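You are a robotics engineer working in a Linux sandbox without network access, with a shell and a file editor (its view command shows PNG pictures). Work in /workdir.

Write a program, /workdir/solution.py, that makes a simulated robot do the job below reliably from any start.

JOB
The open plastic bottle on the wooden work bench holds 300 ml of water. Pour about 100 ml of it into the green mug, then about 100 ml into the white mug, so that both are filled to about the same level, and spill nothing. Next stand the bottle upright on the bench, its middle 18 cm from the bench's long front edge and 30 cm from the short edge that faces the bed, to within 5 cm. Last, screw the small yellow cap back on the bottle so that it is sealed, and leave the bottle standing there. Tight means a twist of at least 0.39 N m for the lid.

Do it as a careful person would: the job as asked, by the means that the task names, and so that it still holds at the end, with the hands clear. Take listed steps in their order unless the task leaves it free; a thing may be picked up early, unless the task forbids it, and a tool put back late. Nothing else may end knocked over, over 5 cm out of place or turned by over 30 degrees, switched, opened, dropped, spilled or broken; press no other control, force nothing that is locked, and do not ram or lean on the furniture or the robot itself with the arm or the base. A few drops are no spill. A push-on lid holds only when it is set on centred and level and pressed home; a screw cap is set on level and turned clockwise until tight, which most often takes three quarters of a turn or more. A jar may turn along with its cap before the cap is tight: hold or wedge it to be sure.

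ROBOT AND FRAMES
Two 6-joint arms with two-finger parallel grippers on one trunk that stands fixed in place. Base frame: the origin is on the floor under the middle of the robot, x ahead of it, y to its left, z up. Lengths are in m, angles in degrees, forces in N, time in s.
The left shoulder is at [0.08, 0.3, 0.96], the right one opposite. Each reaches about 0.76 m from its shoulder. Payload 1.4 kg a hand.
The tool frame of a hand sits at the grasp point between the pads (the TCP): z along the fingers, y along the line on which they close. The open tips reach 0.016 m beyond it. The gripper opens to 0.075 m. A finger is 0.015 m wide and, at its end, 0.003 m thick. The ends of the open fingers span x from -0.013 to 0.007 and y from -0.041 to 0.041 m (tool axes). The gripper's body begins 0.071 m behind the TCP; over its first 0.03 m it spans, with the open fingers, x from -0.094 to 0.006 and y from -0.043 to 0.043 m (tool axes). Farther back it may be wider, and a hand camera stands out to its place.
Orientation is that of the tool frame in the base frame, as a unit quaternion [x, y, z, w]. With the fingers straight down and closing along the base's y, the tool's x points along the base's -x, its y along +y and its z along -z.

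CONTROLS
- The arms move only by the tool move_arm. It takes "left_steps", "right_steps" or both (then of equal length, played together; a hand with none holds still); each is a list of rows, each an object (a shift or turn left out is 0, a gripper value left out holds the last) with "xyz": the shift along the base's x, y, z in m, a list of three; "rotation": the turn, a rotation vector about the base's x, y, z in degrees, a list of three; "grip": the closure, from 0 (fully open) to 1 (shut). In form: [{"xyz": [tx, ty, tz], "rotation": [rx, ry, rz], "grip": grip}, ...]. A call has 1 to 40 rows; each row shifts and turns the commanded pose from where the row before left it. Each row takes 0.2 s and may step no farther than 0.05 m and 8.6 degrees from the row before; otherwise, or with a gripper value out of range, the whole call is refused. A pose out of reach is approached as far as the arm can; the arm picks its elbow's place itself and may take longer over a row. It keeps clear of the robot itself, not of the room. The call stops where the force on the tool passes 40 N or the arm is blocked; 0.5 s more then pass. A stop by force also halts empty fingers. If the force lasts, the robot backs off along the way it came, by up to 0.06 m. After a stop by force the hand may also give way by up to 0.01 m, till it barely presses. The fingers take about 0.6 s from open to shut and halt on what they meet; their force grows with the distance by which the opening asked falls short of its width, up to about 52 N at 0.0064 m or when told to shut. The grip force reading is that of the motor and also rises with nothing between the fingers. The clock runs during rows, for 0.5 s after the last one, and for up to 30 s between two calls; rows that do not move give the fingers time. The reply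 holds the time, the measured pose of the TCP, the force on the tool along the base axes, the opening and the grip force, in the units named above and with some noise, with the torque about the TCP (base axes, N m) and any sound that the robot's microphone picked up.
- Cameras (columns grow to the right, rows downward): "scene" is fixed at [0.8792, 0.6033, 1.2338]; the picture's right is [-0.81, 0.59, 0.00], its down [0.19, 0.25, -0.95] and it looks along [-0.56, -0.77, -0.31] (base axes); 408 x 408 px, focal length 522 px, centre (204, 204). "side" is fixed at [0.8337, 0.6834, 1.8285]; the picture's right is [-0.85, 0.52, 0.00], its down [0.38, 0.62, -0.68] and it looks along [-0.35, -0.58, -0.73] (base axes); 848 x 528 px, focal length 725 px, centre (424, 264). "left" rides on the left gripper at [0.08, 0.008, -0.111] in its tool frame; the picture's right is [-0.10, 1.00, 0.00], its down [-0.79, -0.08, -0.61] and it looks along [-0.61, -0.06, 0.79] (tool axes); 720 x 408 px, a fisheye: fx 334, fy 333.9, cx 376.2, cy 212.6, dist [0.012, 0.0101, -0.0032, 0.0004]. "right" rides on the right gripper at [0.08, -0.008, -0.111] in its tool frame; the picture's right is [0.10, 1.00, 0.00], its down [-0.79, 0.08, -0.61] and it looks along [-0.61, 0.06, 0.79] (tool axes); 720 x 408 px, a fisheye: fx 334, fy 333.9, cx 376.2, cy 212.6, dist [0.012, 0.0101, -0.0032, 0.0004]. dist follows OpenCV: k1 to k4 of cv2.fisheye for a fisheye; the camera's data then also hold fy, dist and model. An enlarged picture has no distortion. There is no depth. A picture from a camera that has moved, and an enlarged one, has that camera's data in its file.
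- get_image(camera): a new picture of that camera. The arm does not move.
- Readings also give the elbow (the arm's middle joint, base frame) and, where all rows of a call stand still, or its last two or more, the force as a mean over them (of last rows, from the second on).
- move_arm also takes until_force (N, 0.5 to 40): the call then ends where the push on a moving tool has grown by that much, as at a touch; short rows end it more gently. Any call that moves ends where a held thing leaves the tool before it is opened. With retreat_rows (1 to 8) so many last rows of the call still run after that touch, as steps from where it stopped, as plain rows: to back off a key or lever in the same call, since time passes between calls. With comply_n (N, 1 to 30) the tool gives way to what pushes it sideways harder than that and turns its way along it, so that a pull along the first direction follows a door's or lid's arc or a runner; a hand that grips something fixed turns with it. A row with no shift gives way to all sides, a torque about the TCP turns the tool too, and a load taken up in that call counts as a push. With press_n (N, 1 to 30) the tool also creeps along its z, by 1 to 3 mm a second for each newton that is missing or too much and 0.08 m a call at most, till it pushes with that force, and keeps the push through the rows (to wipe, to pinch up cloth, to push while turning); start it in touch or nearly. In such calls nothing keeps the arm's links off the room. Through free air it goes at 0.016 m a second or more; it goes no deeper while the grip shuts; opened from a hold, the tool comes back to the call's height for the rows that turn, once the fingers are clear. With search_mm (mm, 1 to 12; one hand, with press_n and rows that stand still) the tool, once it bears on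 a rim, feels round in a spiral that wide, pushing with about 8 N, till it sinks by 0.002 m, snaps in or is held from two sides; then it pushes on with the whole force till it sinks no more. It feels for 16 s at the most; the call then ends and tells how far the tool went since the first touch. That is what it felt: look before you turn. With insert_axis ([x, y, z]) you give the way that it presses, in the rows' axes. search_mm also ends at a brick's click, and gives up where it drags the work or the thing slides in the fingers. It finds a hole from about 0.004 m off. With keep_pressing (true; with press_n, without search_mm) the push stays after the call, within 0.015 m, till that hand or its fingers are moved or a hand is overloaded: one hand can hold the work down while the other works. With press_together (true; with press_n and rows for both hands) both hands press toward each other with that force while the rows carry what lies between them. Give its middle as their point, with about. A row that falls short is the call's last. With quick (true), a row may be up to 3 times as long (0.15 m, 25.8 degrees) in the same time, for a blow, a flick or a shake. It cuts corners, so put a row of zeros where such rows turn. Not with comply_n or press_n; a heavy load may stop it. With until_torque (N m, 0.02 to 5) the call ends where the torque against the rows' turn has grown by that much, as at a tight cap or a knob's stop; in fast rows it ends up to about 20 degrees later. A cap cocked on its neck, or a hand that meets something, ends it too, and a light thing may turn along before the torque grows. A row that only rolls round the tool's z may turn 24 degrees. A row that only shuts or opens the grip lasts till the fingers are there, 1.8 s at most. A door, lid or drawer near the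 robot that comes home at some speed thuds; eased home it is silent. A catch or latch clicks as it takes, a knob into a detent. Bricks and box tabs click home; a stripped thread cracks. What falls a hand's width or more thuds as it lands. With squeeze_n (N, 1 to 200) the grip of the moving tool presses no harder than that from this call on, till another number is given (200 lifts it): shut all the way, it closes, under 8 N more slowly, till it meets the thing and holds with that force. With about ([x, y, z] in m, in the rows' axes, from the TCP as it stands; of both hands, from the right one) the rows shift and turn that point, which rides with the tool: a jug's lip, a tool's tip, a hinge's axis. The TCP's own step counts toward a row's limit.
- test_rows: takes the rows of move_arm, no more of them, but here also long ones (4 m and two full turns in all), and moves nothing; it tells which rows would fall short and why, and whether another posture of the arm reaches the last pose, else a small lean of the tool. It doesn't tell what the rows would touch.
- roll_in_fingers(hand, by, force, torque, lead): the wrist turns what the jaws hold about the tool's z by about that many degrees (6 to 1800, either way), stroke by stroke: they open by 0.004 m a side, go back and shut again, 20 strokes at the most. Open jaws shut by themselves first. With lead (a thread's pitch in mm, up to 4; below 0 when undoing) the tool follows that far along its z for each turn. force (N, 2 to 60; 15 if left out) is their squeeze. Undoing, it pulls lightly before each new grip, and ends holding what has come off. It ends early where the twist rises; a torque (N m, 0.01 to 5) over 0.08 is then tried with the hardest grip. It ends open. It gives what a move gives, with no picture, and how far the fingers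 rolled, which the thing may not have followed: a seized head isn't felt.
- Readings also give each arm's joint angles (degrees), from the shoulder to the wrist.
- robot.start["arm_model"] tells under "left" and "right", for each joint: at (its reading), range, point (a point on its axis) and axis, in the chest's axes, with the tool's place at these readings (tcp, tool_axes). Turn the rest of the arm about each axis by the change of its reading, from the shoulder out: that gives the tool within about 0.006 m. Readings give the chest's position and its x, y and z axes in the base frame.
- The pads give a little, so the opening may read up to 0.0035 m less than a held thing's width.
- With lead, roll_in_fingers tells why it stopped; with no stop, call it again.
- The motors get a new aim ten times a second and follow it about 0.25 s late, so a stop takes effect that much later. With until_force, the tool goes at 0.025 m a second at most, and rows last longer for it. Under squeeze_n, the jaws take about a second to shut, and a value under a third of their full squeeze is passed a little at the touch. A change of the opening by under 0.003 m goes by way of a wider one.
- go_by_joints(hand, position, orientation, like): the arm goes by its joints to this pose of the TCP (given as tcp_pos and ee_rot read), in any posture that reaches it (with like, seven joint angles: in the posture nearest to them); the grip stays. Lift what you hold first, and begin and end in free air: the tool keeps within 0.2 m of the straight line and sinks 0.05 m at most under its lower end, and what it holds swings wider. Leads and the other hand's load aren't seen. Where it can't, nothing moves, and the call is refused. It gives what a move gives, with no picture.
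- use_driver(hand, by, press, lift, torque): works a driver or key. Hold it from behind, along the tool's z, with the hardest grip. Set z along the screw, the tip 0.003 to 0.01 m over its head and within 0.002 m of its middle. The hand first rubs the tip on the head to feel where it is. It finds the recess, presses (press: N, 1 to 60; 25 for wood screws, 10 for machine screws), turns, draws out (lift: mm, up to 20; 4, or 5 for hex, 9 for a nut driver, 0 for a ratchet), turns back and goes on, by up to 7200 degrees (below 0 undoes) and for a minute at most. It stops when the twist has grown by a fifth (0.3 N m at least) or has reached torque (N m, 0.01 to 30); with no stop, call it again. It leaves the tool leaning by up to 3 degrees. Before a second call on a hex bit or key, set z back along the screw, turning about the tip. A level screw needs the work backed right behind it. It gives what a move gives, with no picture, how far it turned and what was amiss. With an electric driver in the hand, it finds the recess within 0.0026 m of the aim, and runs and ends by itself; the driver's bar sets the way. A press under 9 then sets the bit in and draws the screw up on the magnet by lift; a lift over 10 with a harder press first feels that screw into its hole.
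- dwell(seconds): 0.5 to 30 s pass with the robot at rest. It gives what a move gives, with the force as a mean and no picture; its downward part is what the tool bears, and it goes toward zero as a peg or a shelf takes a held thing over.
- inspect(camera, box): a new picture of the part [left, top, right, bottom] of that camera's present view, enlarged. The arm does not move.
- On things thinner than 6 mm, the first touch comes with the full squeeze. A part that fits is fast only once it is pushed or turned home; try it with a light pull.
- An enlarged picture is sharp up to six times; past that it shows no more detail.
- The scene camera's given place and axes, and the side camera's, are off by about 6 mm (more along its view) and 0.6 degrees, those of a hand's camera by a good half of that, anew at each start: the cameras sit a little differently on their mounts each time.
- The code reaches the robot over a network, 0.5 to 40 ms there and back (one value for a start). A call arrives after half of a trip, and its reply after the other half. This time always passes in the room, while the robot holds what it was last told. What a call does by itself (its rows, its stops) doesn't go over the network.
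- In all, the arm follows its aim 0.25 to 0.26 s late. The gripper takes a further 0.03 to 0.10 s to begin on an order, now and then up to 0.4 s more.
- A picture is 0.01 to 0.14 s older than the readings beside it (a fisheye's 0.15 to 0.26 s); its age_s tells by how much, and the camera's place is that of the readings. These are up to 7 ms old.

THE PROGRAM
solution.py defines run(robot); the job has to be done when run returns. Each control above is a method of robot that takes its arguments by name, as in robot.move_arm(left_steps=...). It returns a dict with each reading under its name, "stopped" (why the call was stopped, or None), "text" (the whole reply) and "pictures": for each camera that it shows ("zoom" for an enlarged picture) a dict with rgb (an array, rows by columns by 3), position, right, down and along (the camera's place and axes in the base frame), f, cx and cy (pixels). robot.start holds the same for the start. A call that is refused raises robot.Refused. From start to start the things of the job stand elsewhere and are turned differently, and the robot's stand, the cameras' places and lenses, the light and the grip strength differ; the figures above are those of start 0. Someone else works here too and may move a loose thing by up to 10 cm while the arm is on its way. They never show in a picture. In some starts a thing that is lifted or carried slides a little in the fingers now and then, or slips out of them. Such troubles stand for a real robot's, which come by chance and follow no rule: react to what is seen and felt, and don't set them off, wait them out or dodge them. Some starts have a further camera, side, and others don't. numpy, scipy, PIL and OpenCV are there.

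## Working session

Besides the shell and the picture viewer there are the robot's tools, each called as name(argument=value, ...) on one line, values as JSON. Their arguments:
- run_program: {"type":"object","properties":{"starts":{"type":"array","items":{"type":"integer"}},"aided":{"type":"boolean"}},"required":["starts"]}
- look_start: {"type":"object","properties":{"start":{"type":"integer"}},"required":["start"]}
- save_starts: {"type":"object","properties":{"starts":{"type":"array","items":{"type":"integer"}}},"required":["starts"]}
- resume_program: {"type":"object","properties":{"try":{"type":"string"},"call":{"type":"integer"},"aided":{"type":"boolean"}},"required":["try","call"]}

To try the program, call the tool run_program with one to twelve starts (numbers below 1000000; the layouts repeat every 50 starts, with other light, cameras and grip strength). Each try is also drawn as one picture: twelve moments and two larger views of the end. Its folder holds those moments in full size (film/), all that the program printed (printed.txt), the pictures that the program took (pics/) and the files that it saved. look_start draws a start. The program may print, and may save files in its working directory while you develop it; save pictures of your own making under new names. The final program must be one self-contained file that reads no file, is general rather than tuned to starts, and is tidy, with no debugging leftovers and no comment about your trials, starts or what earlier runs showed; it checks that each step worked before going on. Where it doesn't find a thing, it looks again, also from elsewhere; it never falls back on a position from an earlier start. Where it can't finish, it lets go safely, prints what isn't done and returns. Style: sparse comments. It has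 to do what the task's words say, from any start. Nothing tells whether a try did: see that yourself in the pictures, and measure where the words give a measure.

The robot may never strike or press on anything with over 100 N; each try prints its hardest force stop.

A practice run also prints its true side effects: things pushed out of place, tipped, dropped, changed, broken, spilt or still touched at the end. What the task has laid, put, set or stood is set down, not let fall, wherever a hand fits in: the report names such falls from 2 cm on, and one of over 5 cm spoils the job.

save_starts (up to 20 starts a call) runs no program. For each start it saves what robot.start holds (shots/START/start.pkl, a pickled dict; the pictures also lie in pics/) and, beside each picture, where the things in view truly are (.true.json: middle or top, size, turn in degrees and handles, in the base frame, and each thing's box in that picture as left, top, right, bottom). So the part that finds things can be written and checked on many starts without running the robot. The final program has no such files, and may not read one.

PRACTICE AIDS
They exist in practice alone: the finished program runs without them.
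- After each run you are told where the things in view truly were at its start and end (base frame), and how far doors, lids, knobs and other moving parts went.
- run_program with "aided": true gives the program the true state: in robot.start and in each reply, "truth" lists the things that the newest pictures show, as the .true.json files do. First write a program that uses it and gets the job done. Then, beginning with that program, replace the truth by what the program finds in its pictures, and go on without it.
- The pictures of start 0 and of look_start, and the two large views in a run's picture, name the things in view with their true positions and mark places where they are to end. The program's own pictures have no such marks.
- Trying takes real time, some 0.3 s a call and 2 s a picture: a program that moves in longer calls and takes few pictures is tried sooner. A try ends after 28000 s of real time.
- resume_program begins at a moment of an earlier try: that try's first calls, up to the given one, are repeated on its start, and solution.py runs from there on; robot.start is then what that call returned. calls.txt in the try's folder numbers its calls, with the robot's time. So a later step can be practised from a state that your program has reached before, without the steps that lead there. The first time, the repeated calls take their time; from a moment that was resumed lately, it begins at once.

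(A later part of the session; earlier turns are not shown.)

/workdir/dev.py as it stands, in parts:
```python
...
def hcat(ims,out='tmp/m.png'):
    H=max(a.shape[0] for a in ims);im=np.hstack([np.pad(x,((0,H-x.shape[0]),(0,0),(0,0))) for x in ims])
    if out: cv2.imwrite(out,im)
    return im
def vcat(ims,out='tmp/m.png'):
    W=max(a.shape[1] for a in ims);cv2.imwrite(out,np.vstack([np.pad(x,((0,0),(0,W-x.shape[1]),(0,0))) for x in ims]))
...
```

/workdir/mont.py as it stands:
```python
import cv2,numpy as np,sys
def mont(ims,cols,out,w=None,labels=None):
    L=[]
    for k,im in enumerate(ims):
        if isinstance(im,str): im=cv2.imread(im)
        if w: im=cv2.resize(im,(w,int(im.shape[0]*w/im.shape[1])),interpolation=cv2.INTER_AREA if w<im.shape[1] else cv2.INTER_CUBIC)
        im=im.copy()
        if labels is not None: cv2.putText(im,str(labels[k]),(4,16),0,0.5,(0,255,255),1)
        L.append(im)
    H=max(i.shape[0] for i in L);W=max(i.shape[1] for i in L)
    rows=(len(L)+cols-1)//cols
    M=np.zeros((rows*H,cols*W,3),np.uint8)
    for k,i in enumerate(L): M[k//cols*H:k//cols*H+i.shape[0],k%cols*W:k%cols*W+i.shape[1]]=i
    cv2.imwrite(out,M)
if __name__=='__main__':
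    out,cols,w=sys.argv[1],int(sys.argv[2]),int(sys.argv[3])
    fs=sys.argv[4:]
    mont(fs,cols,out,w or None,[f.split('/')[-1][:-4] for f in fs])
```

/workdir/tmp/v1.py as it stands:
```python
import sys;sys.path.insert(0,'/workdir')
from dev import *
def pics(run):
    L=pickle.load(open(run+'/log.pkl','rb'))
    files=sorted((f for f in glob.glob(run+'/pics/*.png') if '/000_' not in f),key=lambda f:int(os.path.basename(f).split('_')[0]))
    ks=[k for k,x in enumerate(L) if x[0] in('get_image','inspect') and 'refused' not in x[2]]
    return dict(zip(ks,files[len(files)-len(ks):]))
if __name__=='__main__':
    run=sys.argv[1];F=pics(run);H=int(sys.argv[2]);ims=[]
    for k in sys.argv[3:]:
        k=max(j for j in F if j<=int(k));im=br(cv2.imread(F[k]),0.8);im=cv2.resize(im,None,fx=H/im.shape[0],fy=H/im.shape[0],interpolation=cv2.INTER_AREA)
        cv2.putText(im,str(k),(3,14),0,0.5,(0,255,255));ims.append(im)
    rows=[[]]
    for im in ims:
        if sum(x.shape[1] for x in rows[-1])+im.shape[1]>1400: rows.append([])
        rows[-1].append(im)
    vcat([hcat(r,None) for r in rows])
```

```bash
cd /workdir; grep -v review runs/023_start245/say.txt | grep -E "hold|fill|grip" | sed -n 3,22p | cut -c1-120; python3 tmp/v1.py runs/023_start245 330 125 134 143 254; cp tmp/m.png tmp/m1.png; python3 tmp/v1.py runs/023_start219 330 218 221;cp tmp/m.png tmp/m2.png; python3 tmp/v1.py runs/023_start236 330 173 181; cp tmp/m.png tmp/m3.png;  grep -E "^fill|level" runs/023_start213/say.txt | awk '/fill white/{f=1} f' | cut -c1-60 | awk 'NR%3==1'; python3 -c "
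from dev import *
vcat([cv2.imread('tmp/m1.png'),hcat([cv2.imread('tmp/m2.png'),cv2.imread('tmp/m3.png')],None)])"
```

```text
grip right 0.0592 33.4 <[0.444, -0.122, 0.867] 0 168>
  hold 111 0.9466 0.0003 0.2294 0.0592 [ 0.4411 -0.1245  0.8806] 0.4957 <[0.44, -0.122, 0.88] 1 168>
fill green mug right [100. -45.]
  hold 113 0.7656 0.0007 0.8067 0.0592 [ 0.4748 -0.0784  0.892 ] 1.1625 <[0.475, -0.077, 0.891] 1 149>
  hold 116 0.829 0.0008 0.9703 0.0592 [ 0.4914 -0.0502  0.8878] 0.7385 <[0.492, -0.049, 0.887] 0 138>
  hold 121 0.5095 0.003 3.1911 0.0581 [ 0.4921 -0.0407  0.867 ] 56.9373 <[0.489, -0.039, 0.87] 54 150>
  hold 124 0.5842 0.0054 6.2856 0.0581 [ 0.4938 -0.05    0.8635] 74.5052 <[0.489, -0.046, 0.865] 70 166>
  hold 134 0.5206 0.0059 6.8724 0.0581 [ 0.4927 -0.0504  0.8726] 82.7487 <[0.487, -0.046, 0.874] 78 179>
  hold 143 0.5175 0.0064 7.4735 0.0581 [ 0.493  -0.0506  0.8744] 84.677 <[0.486, -0.046, 0.875] 80 -178>
grip right 0.0592 33.6 <[0.496, -0.032, 0.866] 0 135>
  hold 190 0.9455 0.0002 0.201 0.0592 [ 0.4938 -0.0342  0.8777] 0.5068 <[0.494, -0.032, 0.877] 1 135>
fill green mug right [100. -45.]
  hold 192 0.8607 0.0001 0.1344 0.0592 [ 0.4923 -0.0504  0.8801] 0.6739 <[0.493, -0.048, 0.879] 1 109>
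  hold 197 0.8442 0.0006 0.8139 0.0592 [ 0.4889 -0.039   0.8701] 53.4396 <[0.489, -0.037, 0.869] 54 114>
  hold 200 0.8662 0.0008 1.1041 0.0592 [ 0.4914 -0.0482  0.8626] 72.0055 <[0.492, -0.048, 0.862] 73 126>
  hold 210 0.8215 0.0008 1.065 0.0592 [ 0.4922 -0.0502  0.8722] 82.2873 <[0.492, -0.049, 0.871] 83 150>
  hold 219 0.8074 0.0008 1.2633 0.0592 [ 0.4924 -0.0494  0.8758] 84.2063 <[0.492, -0.049, 0.875] 85 161>
  hold 228 0.7896 0.001 1.4488 0.0592 [ 0.4925 -0.0486  0.8765] 85.8787 <[0.493, -0.049, 0.876] 87 171>
  hold 254 0.4812 0.0027 2.6938 0.0578 [ 0.4364 -0.0455  0.8849] 4.4853 <[0.436, -0.048, 0.887] 0 142>
grip left 0.0592 34.7 <[0.432, -0.042, 0.867] 0 138>
fill white mug left [240.  45.]
  level 195 212.6 73 72.3968 None 0.0008 [-0.0015 -0.     -0
  level 201 220.2 87.2363 86.5508 None 0.0013 [-0.001  -0.00
  level 208 222.8 88.7363 88.3785 None 0.0016 [-0.0005 -0.00
  level 215 225.4 90.2363 89.5289 None 0.0105 [-0.0015 -0.00
  level 221 227.8 91.7363 91.2695 None 0.0144 [-0.0022  0.00
  level 228 230.3 93.2363 92.8899 None 0.0058 [-0.0019  0.00
```

View /workdir/tmp/m.png

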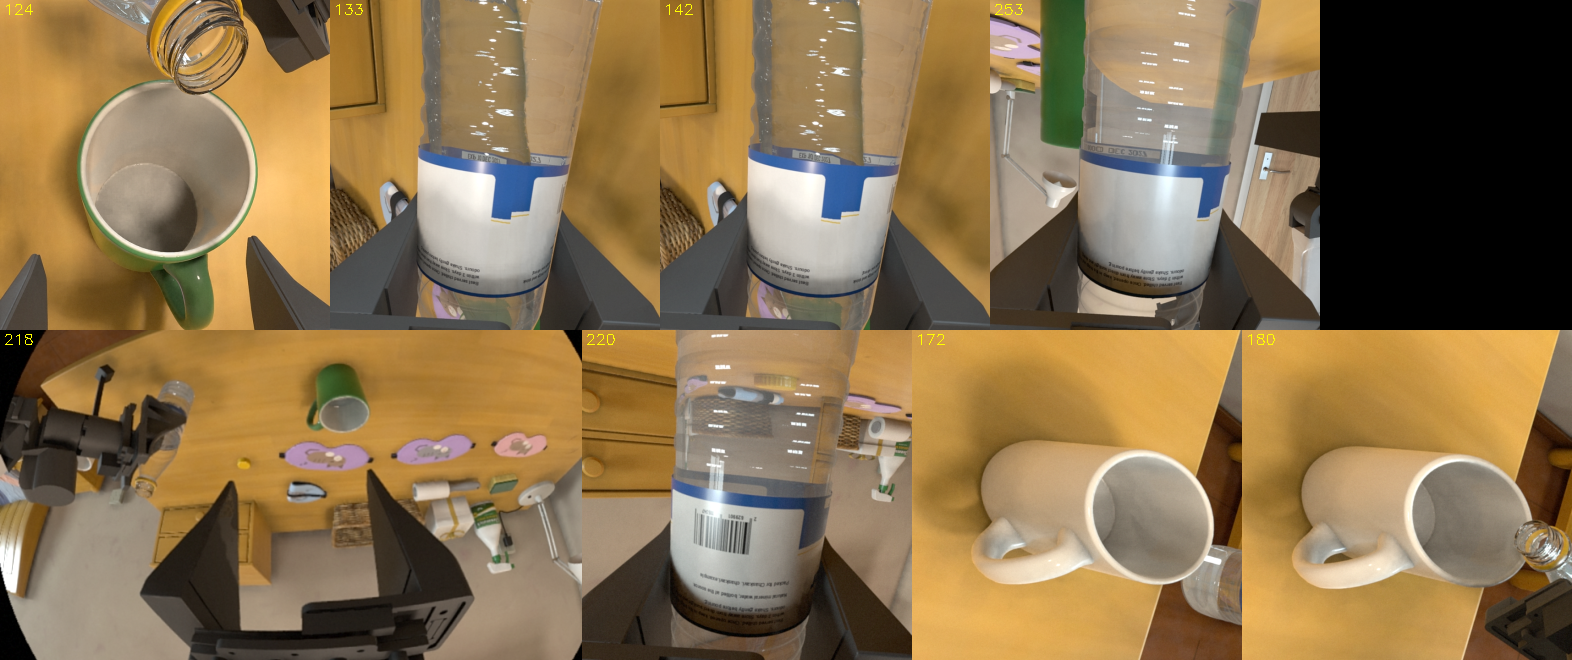

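```bash
cd /workdir; ls; wc -l src/*.py; cat build.sh
```

```text
__pycache__
build.sh
ck.sh
dev.py
lay.py
mont.py
pics
runs
shots
solution.py
src
start0
tmp
  100 src/arm.py
   54 src/devlog.py
  333 src/find.py
  134 src/kin.py
  175 src/pic.py
  291 src/plan.py
   86 src/see.py
  606 src/task.py
  269 src/ways.py
 2048 total
#!/bin/bash
cd /workdir; cat src/kin.py src/arm.py src/pic.py src/find.py src/plan.py src/ways.py $(ls src/see.py src/task.py 2>/dev/null) src/devlog.py "$@" > solution.py; python3 -m py_compile solution.py
```

```bash
cd /workdir; cat src/kin.py src/arm.py src/pic.py
```

```text
import math
from contextlib import contextmanager, suppress
from functools import cached_property

import cv2
import numpy as np
from scipy import ndimage
from scipy.linalg import block_diag
from scipy.optimize import least_squares
from scipy.spatial.transform import Rotation

UP = np.array([0.0, 0.0, 1.0])
SIDES = ("left", "right")
SIGN = {"left": 1.0, "right": -1.0}
OTHER = {"left": "right", "right": "left"}

SHOULDER_Z = 0.96
UPPER_ARM = 0.264
FOREARM = (0.245, 0.06)
WRIST_LINK = 0.074
WRIST_TO_TCP = np.array([0.044, 0.0, 0.1663])
TOOL_AT_ZERO = np.array([[0.0, 0.0, 1.0], [0.0, 1.0, 0.0], [-1.0, 0.0, 0.0]])
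JOINT_LOW = np.radians([-140.0, -88.0, -72.0, -88.0, -88.0, -118.0])
JOINT_HIGH = np.radians([140.0, 118.0, 85.0, 88.0, 88.0, 118.0])


def unit(v):
    v = np.asarray(v, float)
    return v / np.linalg.norm(v, axis=-1, keepdims=True)


def rot_x(a):
    c, s = math.cos(a), math.sin(a)
    return np.array([[1.0, 0.0, 0.0], [0.0, c, -s], [0.0, s, c]])


def rot_y(a):
    c, s = math.cos(a), math.sin(a)
    return np.array([[c, 0.0, s], [0.0, 1.0, 0.0], [-s, 0.0, c]])


def rot_z(a):
    c, s = math.cos(a), math.sin(a)
    return np.array([[c, -s, 0.0], [s, c, 0.0], [0.0, 0.0, 1.0]])


def rot_vec(v):
    return cv2.Rodrigues(np.asarray(v, float))[0]


def rot_log(R):
    return Rotation.from_matrix(R).as_rotvec()


def pose(R, p):
    T = np.eye(4)
    T[:3, :3] = R
    T[:3, 3] = p
    return T


def inverse(T):
    return pose(T[:3, :3].T, -T[:3, :3].T @ T[:3, 3])


def apply(T, points):
    return np.asarray(points, float) @ T[:3, :3].T + T[:3, 3]


def heading(yaw, dip):
    """Tool axes with level jaws, the fingers pointing toward yaw and dipping below the horizon."""
    return rot_z(yaw) @ rot_y(dip) @ TOOL_AT_ZERO


def joints_from_reading(side, reading):
    q = np.radians(np.array(reading, float)[[0, 1, 3, 4, 5, 6]] - [0, 0, 90, 0, 90, 0])
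    s = -SIGN[side]
    return q * [s, 1, 1, 1, -s, s]


def chain(side, q):
    """Tool pose, and the points and axes of the six joints."""
    base = np.array([0.06, 0.3 * SIGN[side], SHOULDER_Z])
    R1 = rot_z(q[0])
    shoulder = base + 0.02 * R1[:, 0]
    R2 = R1 @ rot_y(q[1])
    elbow = shoulder + UPPER_ARM * R2[:, 2]
    R3 = R2 @ rot_y(q[2])
    knuckle = elbow + FOREARM[0] * R3[:, 0] + FOREARM[1] * R3[:, 2]
    R4 = R3 @ rot_y(q[3])
    wrist = knuckle + WRIST_LINK * R4[:, 0]
    R = R4 @ rot_z(q[4]) @ rot_x(q[5]) @ TOOL_AT_ZERO
    points = np.array([base, shoulder, elbow, knuckle, wrist, wrist])
    axes = np.array([UP, R1[:, 1], R1[:, 1], R1[:, 1], R4[:, 2], R[:, 2]])
    return pose(R, wrist + R @ WRIST_TO_TCP), points, axes


def forward(side, q):
    return chain(side, q)[0]


def solve_joints(side, T):
    """Joint angles for a tool pose, or None where the arm is too short."""
    R = T[:3, :3]
    w = T[:3, 3] - R @ WRIST_TO_TCP - [0.06, 0.3 * SIGN[side], SHOULDER_Z]
    yaw = math.atan2(w[1], w[0])
    M = rot_z(-yaw) @ R @ TOOL_AT_ZERO.T
    pitch = math.atan2(-M[2, 0], M[0, 0])
    swing = math.asin(max(-1.0, min(1.0, M[1, 0])))
    roll = math.atan2(-M[1, 2], M[1, 1])
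    r = math.hypot(w[0], w[1]) - 0.02 - WRIST_LINK * math.cos(pitch)
    h = w[2] + WRIST_LINK * math.sin(pitch)
    fore = math.hypot(*FOREARM)
    c = (r * r + h * h - UPPER_ARM ** 2 - fore ** 2) / (2 * UPPER_ARM * fore)
    if abs(c) >= 1:
        return None
    bend = math.acos(c)
    lift = math.atan2(r, h) - math.atan2(fore * math.sin(bend), UPPER_ARM + fore * c)
    elbow = bend - math.atan2(*FOREARM)
    return np.array([yaw, lift, elbow, pitch - lift - elbow, swing, roll])


def joint_margin(q):
    if q is None:
        return -math.pi
    return float(min((q - JOINT_LOW).min(), (JOINT_HIGH - q).min()))


def pose_difference(A, B):
    return np.r_[rot_log(A[:3, :3] @ B[:3, :3].T), A[:3, 3] - B[:3, 3]]


def shifted(T, change):
    return pose(rot_vec(change[:3]) @ T[:3, :3], T[:3, 3] + change[3:])


JOINT_PLAY = np.radians([0.14, 0.03, 0.03, 0.03, 0.05, 0.04])
JOINT_SAG = np.radians([0.0, 0.04, 0.055, 0.28, 0.6, 0.4])
JOINT_FRICTION = np.radians([0.12, 0.55, 0.45, 0.25, 0.1, 0.18])
JOINT_STIFFNESS = np.array([80.0, 80.0, 80.0, 9.5, 9.5, 9.5])
NO_LOAD = (0.0, np.zeros(3))
NOTHING = np.zeros((0, 4))
# Spread of an arm model's parameters: joint offsets, camera turn, camera shift, base shift.
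MODEL_PRIOR = np.r_[np.radians([0.4, 0.4, 0.4, 2.5, 2.5, 2.5, 0.22, 0.22, 0.22]), 0.003, 0.003, 0.006, [0.02] * 3]


class Arm:
    """One arm: what its motors read, and a fitted model of where its hand truly is."""

    def __init__(self, side, start):
        self.side = side
        self.model = np.zeros(len(MODEL_PRIOR))
        self.load = NO_LOAD
        self.held = NOTHING
        self.wood = None
        self.play, self.wind_up = np.zeros(6), np.zeros(6)
        self.q = joints_from_reading(side, start[side + "_joint angles"])
        self.read(start)
        self.aim, self.was_stopped = self.q.copy(), False
        self.start_torque = self.gravity_torque(self.q, self.load)
        tool, points, axes = chain(side, self.q)
        self.lens = start["pictures"][side]
        self.given_mount = inverse(tool) @ camera_pose(self.lens)
        fingertip_error = np.c_[np.cross(axes, tool[:3, 3] - points).T, np.zeros((3, 6)), np.eye(3)]
        self.prior = np.r_[np.diag(1 / MODEL_PRIOR), fingertip_error / 0.003]

    def read(self, reply, passed=()):
        side = self.side
        q = joints_from_reading(side, reply[side + "_joint angles"])
        T, points, axes = chain(side, q)
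        J = np.cross(axes, T[:3, 3] - points).T
        q = q + J.T @ np.linalg.solve(J @ J.T + 0.05 * np.eye(3), reply[side + "_tcp_pos"] - T[:3, 3])
        for step in [np.where(np.abs(p - q) > 0.02, p, np.nan) for p in passed] + [q]:
            step = np.where(np.isnan(step), self.q, step)
            self.play = np.clip(self.play - (step - self.q), -JOINT_PLAY, JOINT_PLAY)
            self.q = step
        self.opening = reply[side + "_grip_width"]
        self.squeeze = reply[side + "_grasp_force"]
        self.force = np.array(reply[side + "_ft_force"], float)
        self.torque = np.array(reply[side + "_wrist_torque"], float)

    def gravity_torque(self, q, load):
        T, P, axes = chain(self.side, q)
        masses = np.array([1.2, 1.0, 0.45, 0.4, 0.7, load[0]])
        centres = np.array([(P[1] + P[2]) / 2, (P[2] + P[3]) / 2, (P[3] + P[4]) / 2, P[4],
                            P[4] + 0.07 * axes[5], apply(T, load[1])])
        levers = np.array([masses[max(j - 1, 0):] @ (centres[max(j - 1, 0):] - P[j]) for j in range(6)])
        return 9.81 * (levers[:, 0] * axes[:, 1] - levers[:, 1] * axes[:, 0])

    def joint_error(self, q, load):
        return self.model[:6] + JOINT_SAG * (self.gravity_torque(q, load) - self.start_torque)

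    def motor_angles(self, joints):
        """What to ask of the motors so that the loaded arm comes to rest at these joint angles."""
        q = joints - self.model[:6]
        burden = self.gravity_torque(joints, self.load) - self.gravity_torque(joints, NO_LOAD)
        return joints - self.joint_error(q, self.load) - burden / JOINT_STIFFNESS

    def tool_at(self, joints):
        return pose(np.eye(3), self.model[12:]) @ forward(self.side, joints)

    def joints_for(self, tool):
        return solve_joints(self.side, pose(np.eye(3), -self.model[12:]) @ tool)

    @property
    def joints(self):
        return self.q + self.joint_error(self.q, self.load) + self.play

    @property
    def tool(self):
        return self.tool_at(self.joints)

    @property
    def mount_error(self):
        return pose(rot_vec(self.model[6:9]), self.model[9:12])

    @property
    def mount(self):
        return self.given_mount @ self.mount_error

    def bearing(self, point):
        return math.atan2(point[1] - 0.3 * SIGN[self.side], point[0] - 0.06)

    def camera(self, picture):
        """True pose of the camera for a picture, and its derivative by the model's parameters."""
        joints = picture.q + self.joint_error(picture.q, picture.load) + picture.play
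        tool, points, axes = chain(self.side, joints)
        T = tool @ inverse(forward(self.side, picture.q)) @ picture.given @ self.mount_error
        J = np.zeros((6, len(MODEL_PRIOR)))
        J[:, :6] = np.c_[axes, np.cross(axes, T[:3, 3] - points)].T
        J[:3, 6:9] = J[3:, 9:12] = T[:3, :3]
        J[3:, 12:] = np.eye(3)
        T[:3, 3] += self.model[12:]
        return T, J


def camera_pose(data):
    R = Rotation.from_matrix(np.c_[data["right"], data["down"], data["along"]]).as_matrix()
    return pose(R, data["position"])


def box_corners(xs, ys, zs):
    return np.array([[x, y, z] for x in xs for y in ys for z in zs], float)


def hand_solids(opening):
    """Convex pieces of a gripper, as corner points in its tool frame."""
    half = opening / 2
    fingers = [np.r_[box_corners((-0.004, 0.007), (s * half, s * (half + 0.003)), (0.016,)),
                     box_corners((-0.08, 0.008), (s * (half + 0.002), s * (half + 0.025)), (-0.052, -0.068))]
               for s in (1, -1)]
    return fingers + [box_corners((-0.094, 0.006), (-0.045, 0.045), (-0.062, -0.09))]


def sample(image, uv):
    shape = uv.shape[:-1]
    flat = np.ascontiguousarray(uv, np.float32).reshape(-1, 2)
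    count = len(flat)
    flat = np.pad(flat, ((0, 1024 - count % 1024), (0, 0))).reshape(-1, 1024, 2)
    out = cv2.remap(image, flat, None, cv2.INTER_LINEAR, borderMode=cv2.BORDER_CONSTANT)
    return out.reshape((-1,) + image.shape[2:])[:count].reshape(shape + image.shape[2:])


def ramp(x, low, high):
    return np.clip((x - low) / (high - low), 0, 1)


def colour_classes(tint):
    """How far a tint counts as wood, green, pale and yellow."""
    red, blue, light = np.moveaxis(tint, -1, 0)
    green = ramp(-red - 0.45 * blue, 0.15, 0.3) * ramp(-red, 0.17, 0.3)
    pale = ramp(blue, 0.25, 0.45) * ramp(-red, -0.02, 0.08) * (1 - green)
    yellow = ramp(-blue, 0.2, 0.45) * ramp(red, -0.3, -0.2) * ramp(light, -0.8, -0.5)
    wood = ramp(-blue, -0.5, -0.3) * ramp(-np.abs(red), -0.25, -0.15) * ramp(light, -0.9, -0.6)
    return np.stack([wood, green, pale, yellow], -1)


class Picture:
    """A hand camera's picture, with the pose that the camera truly had."""

    def __init__(self, data, arm, other, depth=math.inf):
        self.rgb = np.asarray(data["rgb"], np.float32)
        self.dist = data.get("dist")
        scale = 0.5 if self.dist is None else 1.0
        self.rgb = cv2.resize(self.rgb, None, fx=scale, fy=scale, interpolation=cv2.INTER_AREA)
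        self.smooth = cv2.GaussianBlur(self.rgb, (0, 0), 0.8)
        self.focal = np.array([data["f"], data.get("fy", data["f"])]) * scale
        self.centre = np.array([data["cx"], data["cy"]]) * scale - 0.5
        self.given = camera_pose(data)
        self.arm, self.other, self.depth = arm, other, depth
        self.q, self.play, self.load, self.opening = arm.q.copy(), arm.play.copy(), arm.load, arm.opening
        self.other_q, self.other_opening, self.other_held = other.q.copy(), other.opening, other.held
        self.T = arm.camera(self)[0]

    @property
    def eye(self):
        return self.T[:3, 3]

    @property
    def tool(self):
        return self.T @ inverse(self.arm.mount)

    def stretch(self, angle):
        return 1 + np.polyval(list(self.dist[::-1]) + [0], angle * angle)

    def project(self, points):
        d = (np.asarray(points) - self.eye) @ self.T[:3, :3]
        if self.dist is None:
            return d[..., :2] / np.maximum(d[..., 2:], 1e-4) * self.focal + self.centre
        r = np.hypot(d[..., 0], d[..., 1]) + 1e-12
        angle = np.minimum(np.arctan2(r, d[..., 2]), 2.0)
        return d[..., :2] * (angle * self.stretch(angle) / r)[..., None] * self.focal + self.centre

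    def bearings(self, uv):
        xy = (np.asarray(uv, float) - self.centre) / self.focal
        r = np.linalg.norm(xy, axis=-1, keepdims=True) + 1e-12
        angle = np.arctan(r)
        if self.dist is not None:
            for _ in range(8):
                angle = r / self.stretch(angle)
        return np.concatenate([xy / r * np.sin(angle), np.cos(angle)], -1)

    def pixel_size(self, points):
        return np.linalg.norm(points - self.eye, axis=-1) / self.focal[0]

    def paint(self, mask, corners):
        """Blank out what of a convex solid lies nearer than the picture's subject."""
        t = np.linspace(0, 1, 9)[:, None, None, None]
        points = (corners[:, None] * t + corners[None] * (1 - t)).reshape(-1, 3)
        rays = points - self.eye
        points = points[(unit(rays) @ self.T[:3, 2] > 0.05) & (np.linalg.norm(rays, axis=1) < self.depth)]
        if len(points) > 2:
            uv = np.clip(self.project(points), -30000, 30000).round().astype(np.int32)
            cv2.fillConvexPoly(mask, cv2.convexHull(uv), 0)

    @cached_property
    def clear(self):
        """1 where the picture shows the room rather than the robot."""
        rows, cols = self.rgb.shape[:2]
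        mask = np.ones((rows, cols), np.uint8)
        if self.dist is not None:
            v, u = np.ogrid[:rows, :cols]
            mask[np.hypot(u - self.centre[0], v - self.centre[1]) > 1.1 * self.focal[0]] = 0
        for solid in hand_solids(self.opening):
            self.paint(mask, apply(self.tool, solid))
        joints = self.other_q + self.other.model[:6]
        tool, points = self.other.tool_at(joints), chain(self.other.side, joints)[1]
        wrist = box_corners((-0.085, -0.015), (-0.03, 0.03), (-0.09, -0.2))
        camera = box_corners((-0.02, 0.102), (-0.012, 0.012), (-0.108, -0.134))
        held = [ball[:3] + box_corners(*[(-0.8 * ball[3], 0.8 * ball[3])] * 3) for ball in self.other_held]
        for solid in hand_solids(self.other_opening) + [wrist, camera] + held:
            self.paint(mask, apply(tool, solid))
        ball = box_corners(*[(-0.033, 0.033)] * 3)
        for a, b in zip(points[1:4], points[2:5]):
            self.paint(mask, np.r_[a + ball, b + ball])
        size = 5 if self.dist is None else 21
        mask = cv2.erode(mask, cv2.getStructuringElement(cv2.MORPH_ELLIPSE, (size, size)))
        mask[:2] = mask[-2:] = mask[:, :2] = mask[:, -2:] = 0
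        return mask

    def shows(self, uv):
        return sample(self.clear, uv) > 0

    def tint(self, rgb):
        """Log colour relative to the bench top: redness, blueness and brightness."""
        haze = 0.12 * self.arm.wood[1]
        return np.log((rgb + haze) / (self.arm.wood + haze)) @ np.float32([[1, 0, 0], [-1, -1, 1], [0, 1, 0]])

    def colours_at(self, points):
        """Colour classes at points in space, and whether the picture shows them."""
        uv = self.project(points)
        return colour_classes(self.tint(sample(self.smooth, uv))), self.shows(uv)

    @cached_property
    def lines(self):
        """Straight edges: the normal of each one's plane of sight, its direction and its length."""
        grey = self.smooth @ np.float32([0.5, 0.4, 0.1])
        grey = (255 * np.clip(grey / np.percentile(grey, 99), 0, 1) ** 0.7).astype(np.uint8)
        ends = cv2.createLineSegmentDetector(cv2.LSD_REFINE_STD, 0.8, 0.6, 1.2).detect(grey)[0]
        ends = np.zeros((0, 2, 2)) if ends is None else ends.reshape(-1, 2, 2)
        length = np.linalg.norm(ends[:, 0] - ends[:, 1], axis=1)
        keep = (length > 16) & self.shows(ends.mean(1))
        a, b = self.bearings(ends[keep, 0]), self.bearings(ends[keep, 1])
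        return unit(np.cross(a, b)), unit(b - a), length[keep]

    def match(self, points, normals, contrast, slack):
        """Seek the picture's edge near each outline point.

        Returns its offset along the normal, a robust weight, whether the point is in view, and whether it fits.
        """
        pixel = self.pixel_size(points)
        reach = max(3, math.ceil(slack / pixel.mean()))
        steps = np.arange(-reach - 3, reach + 3.1, 0.5)
        uv = self.project(points[:, None] + normals[:, None] * (pixel[:, None] * steps)[..., None])
        rgb, shown = sample(self.smooth, uv), self.shows(uv)
        inner, outer = (rgb[:, :-12] + rgb[:, 3:-9]) / 2, (rgb[:, 9:-3] + rgb[:, 12:]) / 2
        shown = shown[:, :-12] & shown[:, 12:]
        drop = contrast(self.tint(inner), self.tint(outer)) * shown
        best = (np.sqrt(drop.clip(0)) * (1 - 0.3 * (steps[6:-6] / reach) ** 2)).argmax(1)
        change = (outer - inner)[np.arange(len(best)), best]
        slope = (np.gradient(rgb, axis=1) * change[:, None]).sum(2).clip(0) ** 2
        offset = steps[best + 6]
        for _ in range(3):
            window = slope * np.exp(-((steps - offset[:, None]) / 2.0) ** 2) + 1e-9
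            offset = window @ steps / window.sum(1)
        seen = shown[:, 2 * reach]
        found = seen & (drop.max(1) > 1) & (np.abs(offset) < reach)
        weight = found / (1 + (offset / (0.3 * reach)) ** 2) / (0.8 * pixel)
        return offset * pixel, weight, seen, found & (np.abs(offset) < 1.5)
```

```bash
cd /workdir; cat src/plan.py
```

```text
HOME = np.radians([0, -10, -3, 80, 0, 0])
FINGER_CORNER = np.array([0.007, 0.0, 0.016])
JOINT_RESERVE = math.radians(2.5)
POSE_SCALE = np.repeat([0.06, 1.0], 3)


class Trouble(Exception):
    pass


class Slipped(Trouble):
    pass


class Missing(Trouble):
    def __init__(self, name):
        super().__init__(f"the {name} does not show where it was")
        self.name = name


def hand_balls(opening):
    """Balls (x, y, z, radius) in the tool frame that cover a gripper and its camera."""
    half = opening / 2
    finger = [(0.003, 0.0015, 0.012, 0.005), (-0.002, 0.003, 0.0, 0.01), (-0.004, 0.006, -0.02, 0.012),
              (-0.025, 0.007, -0.022, 0.012), (-0.004, 0.01, -0.04, 0.012), (-0.045, 0.011, -0.04, 0.012)]
    finger += [(x, 0.014, -0.059, 0.015) for x in (-0.004, -0.03, -0.055, -0.08)]
    return np.array([(x, s * (half + y), z, r) for x, y, z, r in finger for s in (-1, 1)]
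                    + [(x, y, -0.077, 0.015) for x in (-0.084, -0.044, -0.004) for y in (-0.033, 0.033)]
                    + [(-0.076, 0, -0.09, 0.022)] + [(-0.044, 0, z, 0.033) for z in (-0.11, -0.14, -0.175)]
                    + [(x, 0, -0.122, 0.011) for x in (0.0, 0.02, 0.04, 0.06)] + [(0.086, 0, -0.121, 0.021)])


def arm_balls(arm, joints, opening=None, carried=True):
    tool, points, axes = chain(arm.side, joints)
    local = np.r_[hand_balls(arm.opening if opening is None else opening), arm.held[:len(arm.held) * carried]]
    links = np.r_[np.linspace(points[2], points[3], 5), [points[4] + 0.06 * axes[4], points[3] + 0.04 * axes[4]]]
    centres = np.r_[apply(tool, local[:, :3]), links] + arm.model[12:]
    return centres, np.r_[local[:, 3], [0.044] * len(links)]


def gap_to_box(points, low, high):
    out = np.maximum(np.array(low) - points, points - np.array(high))
    return np.linalg.norm(out.clip(0), axis=1) + out.max(1).clip(None, 0)


def gap_to_post(points, xy, radius, height):
    flat = np.c_[np.linalg.norm(points[:, :2] - xy, axis=1), points[:, 2]]
    return gap_to_box(flat, (-1, 0), (radius, BENCH_Z + height))


def blend(A, B, count):
    change = pose_difference(B, A)
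    return [shifted(A, change * t) for t in np.linspace(0, 1, count + 1)[1:]]


def straight(*poses):
    """Poses about 1.5 cm or 5 degrees apart along straight lines through the given ones."""
    out = [poses[0]]
    for A, B in zip(poses, poses[1:]):
        change = pose_difference(B, A)
        out += blend(A, B, 1 + int(max(np.linalg.norm(change[:3]) / 0.09, np.linalg.norm(change[3:]) / 0.015)))
    return out


def raised(T, height):
    return pose(T[:3, :3], T[:3, 3] + height * UP)


def is_bent(joints):
    """Whether the elbow is bent enough for small corrections to take effect."""
    return joints is not None and joints[2] > math.radians(-55)


class Body:
    """Moves the arms along paths of true joint angles and takes the hand cameras' pictures."""

    def __init__(self, robot):
        self.robot = robot
        self.arms = {side: Arm(side, robot.start) for side in SIDES}
        self.scene = Scene(self.arms)
        self.reply = robot.start

    def other(self, arm):
        return self.arms[OTHER[arm.side]]

    def send(self, aims, grip=None, **options):
        """Play motor angles, one row each."""
        count = len(next(iter(aims.values())))
        for first in range(0, count, 40):
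            rows = {}
            for arm, angles in aims.items():
                poses = [forward(arm.side, q) for q in [arm.aim, *angles[first:first + 40]]]
                steps = [pose_difference(B, A) for A, B in zip(poses, poses[1:])]
                rows[arm.side + "_steps"] = [{"xyz": s[3:].tolist(), "rotation": np.degrees(s[:3]).tolist(),
                                              **({} if grip is None else {"grip": float(grip)})} for s in steps]
            try:
                self.reply = self.robot.move_arm(**rows, **options)
            except self.robot.Refused as refusal:
                raise Trouble(f"a move was refused: {refusal}") from refusal
            stopped = self.reply["stopped"]
            for arm in self.arms.values():
                played = aims[arm][first:first + 40] if arm in aims and not stopped else []
                lag = arm.aim - arm.q
                arm.read(self.reply, played)
                if arm in aims:
                    arm.aim = arm.q.copy() if stopped else np.array(played[-1])
                    arm.was_stopped |= bool(stopped)
                arm.wind_up = np.clip(arm.wind_up + arm.aim - arm.q - lag, -JOINT_FRICTION, JOINT_FRICTION)
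            self.robot.note(aim={a: self.arms[a].aim for a in SIDES}, tool={a: self.arms[a].tool for a in SIDES})  #DEV
            if stopped:
                raise Trouble(f"a move was stopped: {stopped}")

    def follow(self, paths, speed=1.0):
        """Ease along paths of true joint angles, both arms together if both have one."""
        tracks = {}
        for arm, path in paths.items():
            angles = np.array([arm.aim] + [arm.motor_angles(q) for q in path])
            effort = (np.abs(np.diff(angles, axis=0)) @ [1.5, 1.2, 1.0, 0.8, 0.8, 0.8]) / (0.1 * speed)
            tracks[arm] = angles, np.r_[0, np.cumsum(effort + 1e-9)]
        count = max(1, int(0.6 * max(effort[-1] for _, effort in tracks.values())))
        while True:
            pace = np.minimum(np.minimum(np.arange(count), np.arange(count)[::-1]) + 1, 3)
            share = np.cumsum(pace) / pace.sum()
            aims = {arm: np.array([np.interp(share * effort[-1], effort, column) for column in angles.T]).T
                    for arm, (angles, effort) in tracks.items()}
            poses = [[forward(arm.side, q) for q in [arm.aim, *angles]] for arm, angles in aims.items()]
            steps = np.array([pose_difference(B, A) for line in poses for A, B in zip(line, line[1:])])
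            excess = (np.linalg.norm(steps.reshape(-1, 2, 3), axis=2) / [0.145, 0.045]).max() / speed
            if excess <= 1:
                return self.send(aims)
            count = math.ceil(count * excess)

    def move(self, arm, path, speed=1.0):
        if path is None:
            raise Trouble(f"the {arm.side} arm has no way there")
        self.follow({arm: path}, speed)

    def settle(self, arm, tool, within=0.001, tries=6):
        """Correct the command until the soft joints have truly brought the tool to its pose."""
        wanted = arm.joints_for(tool)
        for _ in range(tries * is_bent(wanted)):
            miss = pose_difference(tool, arm.tool) * POSE_SCALE
            if np.linalg.norm(miss.reshape(2, 3), axis=1).max() < within:
                return
            T, points, axes = chain(arm.side, arm.joints)
            J = np.c_[axes, np.cross(axes, T[:3, 3] - points)].T * POSE_SCALE[:, None]
            step = np.linalg.solve(J.T @ J + np.diag((6 * JOINT_FRICTION) ** 2), J.T @ miss)
            step += 0.6 * ramp(np.abs(step), 0.001, 0.004) * (np.sign(step) * JOINT_FRICTION - arm.wind_up)
            nominal = arm.motor_angles(wanted)
            self.send({arm: [np.clip(arm.aim + np.clip(step, -0.03, 0.03), nominal - 0.09, nominal + 0.09)]})

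    def line(self, arm, tool, speed=0.3, within=0.0015):
        self.move(arm, self.trace(arm, straight(arm.tool, tool)[1:]), speed)
        self.settle(arm, tool, within)

    def descend(self, arm, tool):
        """Come down to a pose in one sweep, making up on the way for what the joints' friction holds back."""
        above = raised(tool, 0.012)
        self.move(arm, self.trace(arm, straight(arm.tool, raised(tool, 0.025), above)[1:]), 0.2)
        self.move(arm, self.trace(arm, [raised(tool, above[2, 3] - arm.tool[2, 3])]), 0.15)

    def play(self, arm, poses):
        """Pass through tool poses, one row each."""
        path = self.trace(arm, poses)
        if path is None:
            raise Trouble(f"the {arm.side} arm has no way there")
        self.send({arm: [arm.motor_angles(q) for q in path]})

    def relax(self, arm):
        self.move(arm, [arm.joints], 0.3)

    @contextmanager
    def pressing(self, arm, newtons):
        """Within this, moves aim so far past their poses that the soft joints press the fingertips down."""
        arm.load = (-newtons / 9.81, FINGER_CORNER)
        try:
            yield
        finally:
            arm.load = NO_LOAD

    def set_grip(self, arm, opening, **options):
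        self.send({arm: [arm.aim] * 2}, float(np.clip(1 - opening / 0.075, 0, 1)), **options)

    def wait(self, seconds):
        self.reply = self.robot.dwell(seconds=seconds)
        for arm in self.arms.values():
            arm.read(self.reply)

    def picture(self, arm):
        reply = self.robot.get_image(camera=arm.side)
        note_state(self)  #DEV
        return Picture(reply["pictures"][arm.side], arm, self.other(arm))

    def close_up(self, arm, point, radius):
        lens = Picture(arm.lens, arm, self.other(arm))
        lens.T = arm.tool @ arm.mount
        rows, cols = lens.rgb.shape[:2]
        distance = np.linalg.norm(point - lens.eye)
        half = min(radius * lens.focal[0] / distance, rows / 2 - 1)
        centre = np.clip(lens.project(point), half, [cols - half, rows - half])
        reply = self.robot.inspect(camera=arm.side, box=np.r_[centre - half, centre + half].round().tolist())
        note_state(self, depth=distance + 0.3 * radius, point=point, radius=radius)  #DEV
        return Picture(reply["pictures"]["zoom"], arm, self.other(arm), distance + 0.3 * radius)

    def steady_close_up(self, arm, point, radius):
        self.wait(0.5)
        return self.close_up(arm, point, radius)

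    def gaps_to_things(self, centres):
        scene, gaps = self.scene, {}
        for name, xy in scene.place.items():
            if name == "bottle":
                gaps[name] = np.minimum(gap_to_post(centres, xy, BOTTLE_RADIUS, 0.16),
                                        gap_to_post(centres, xy, 0.019, BOTTLE_HEIGHT + 0.004))
            elif name == "cap":
                gaps[name] = gap_to_post(centres, xy, CAP_RADIUS, CAP_HEIGHT)
            elif name in scene.handle:
                handle = xy + 0.058 * rot_z(scene.handle[name])[:2, 0]
                gaps[name] = np.minimum(gap_to_post(centres, xy, MUG_RADIUS, MUG_HEIGHT),
                                        gap_to_post(centres, handle, 0.02, 0.085))
            else:
                gaps[name] = gap_to_post(centres, xy, 0.078, MUG_HEIGHT)
        return gaps

    def clearance(self, arm, joints, ignore=(), opening=None, other_joints=None):
        """Smallest gap between an arm, with what it holds, and everything else."""
        scene, other = self.scene, self.other(arm)
        centres, radii = arm_balls(arm, joints, opening, "load" not in ignore)
        local = (centres - scene.on_bench(0, 0)) @ rot_z(scene.yaw)
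        gaps = {"bench": local[:, 2] + 0.01,
                "drawers": gap_to_box(local, (0.45, 0.0, 0.0), (1.0, 0.34, 0.21)),
                "back of the bench": gap_to_box(local, (0.56, -1.0, 0.0), (1.0, 2.0, 2.0)),
                "stand": gap_to_box(centres, (-1.0, -0.45, 0.0), (0.16, 0.45, 0.92)),
                "mast": gap_to_post(centres, (0.0, 0.0), 0.05, 2.0), **self.gaps_to_things(centres)}
        if "other arm" not in ignore:
            other_joints = other.q + other.model[:6] if other_joints is None else other_joints
            theirs, sizes = arm_balls(other, other_joints, carried="load" not in ignore)
            gaps["other arm"] = (np.linalg.norm(centres[:, None] - theirs, axis=2) - sizes).min(1) - 0.01
        return min(float((gap - radii).min()) for name, gap in gaps.items() if name not in ignore)

    def reserve(self, arm, joints):
        return -math.pi if joints is None else joint_margin(joints - arm.model[:6])

    def trace(self, arm, poses):
        """Joint angles for a list of tool poses, or None if one of them is out of reach."""
        path = []
        for T in poses:
            path.append(arm.joints_for(T))
            if self.reserve(arm, path[-1]) < (JOINT_RESERVE if len(path) > 3 else 0):
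                return None
        return path

    def is_clear(self, arm, path, gap=0.02, ignore=()):
        """Whether a path keeps the gap, or near its ends at least the gap that they have."""
        ends = [self.clearance(arm, q, ignore) - 0.004 for q in (path[0], path[-1])]
        for k, q in enumerate(path):
            needed = min(gap, ends[0] + 0.002 * k, ends[1] + 0.002 * (len(path) - 1 - k))
            if self.clearance(arm, q, ignore) < needed:
                return False
        return True

    def route(self, arm, goal):
        """A clear way by the joints, straight or over one or two other postures."""
        start = arm.joints
        lifts = [[q] + [j for j in (arm.joints_for(raised(arm.tool_at(q), h)) for h in (0.06, 0.12, 0.2))
                        if self.reserve(arm, j) > JOINT_RESERVE] for q in (start, goal)]
        options = [[a, b] for a in lifts[0] for b in lifts[1]]
        options += [[a, HOME, b] for a, b in options]
        chance = np.random.default_rng(0)
        for k in range(300):
            via = (start + goal) / 2 + chance.normal(0, 0.15 + k / 500, 6)
            if self.reserve(arm, via) > JOINT_RESERVE:
                options.append([lifts[0][k % len(lifts[0])], via, lifts[1][k // 4 % len(lifts[1])]])
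        options = [np.array([start, *vias, goal]) for vias in options]
        for corners in sorted(options, key=lambda c: np.linalg.norm(np.diff(c, axis=0), axis=1).sum()):
            path = [start] + [q for a, b in zip(corners, corners[1:])
                              for q in np.linspace(a, b, 1 + math.ceil(np.abs(b - a).max() / 0.05))[1:]]
            if self.is_clear(arm, path):
                return path
        raise Trouble(f"the {arm.side} arm has no clear way")

    def go(self, arm, goal):
        if np.abs(arm.joints - goal).max() > 0.03:
            self.move(arm, self.route(arm, goal)[1:])

    def go_home(self, arm):
        self.go(arm, HOME)
        if arm.was_stopped:
            arm.aim, arm.was_stopped = arm.q.copy(), False
```

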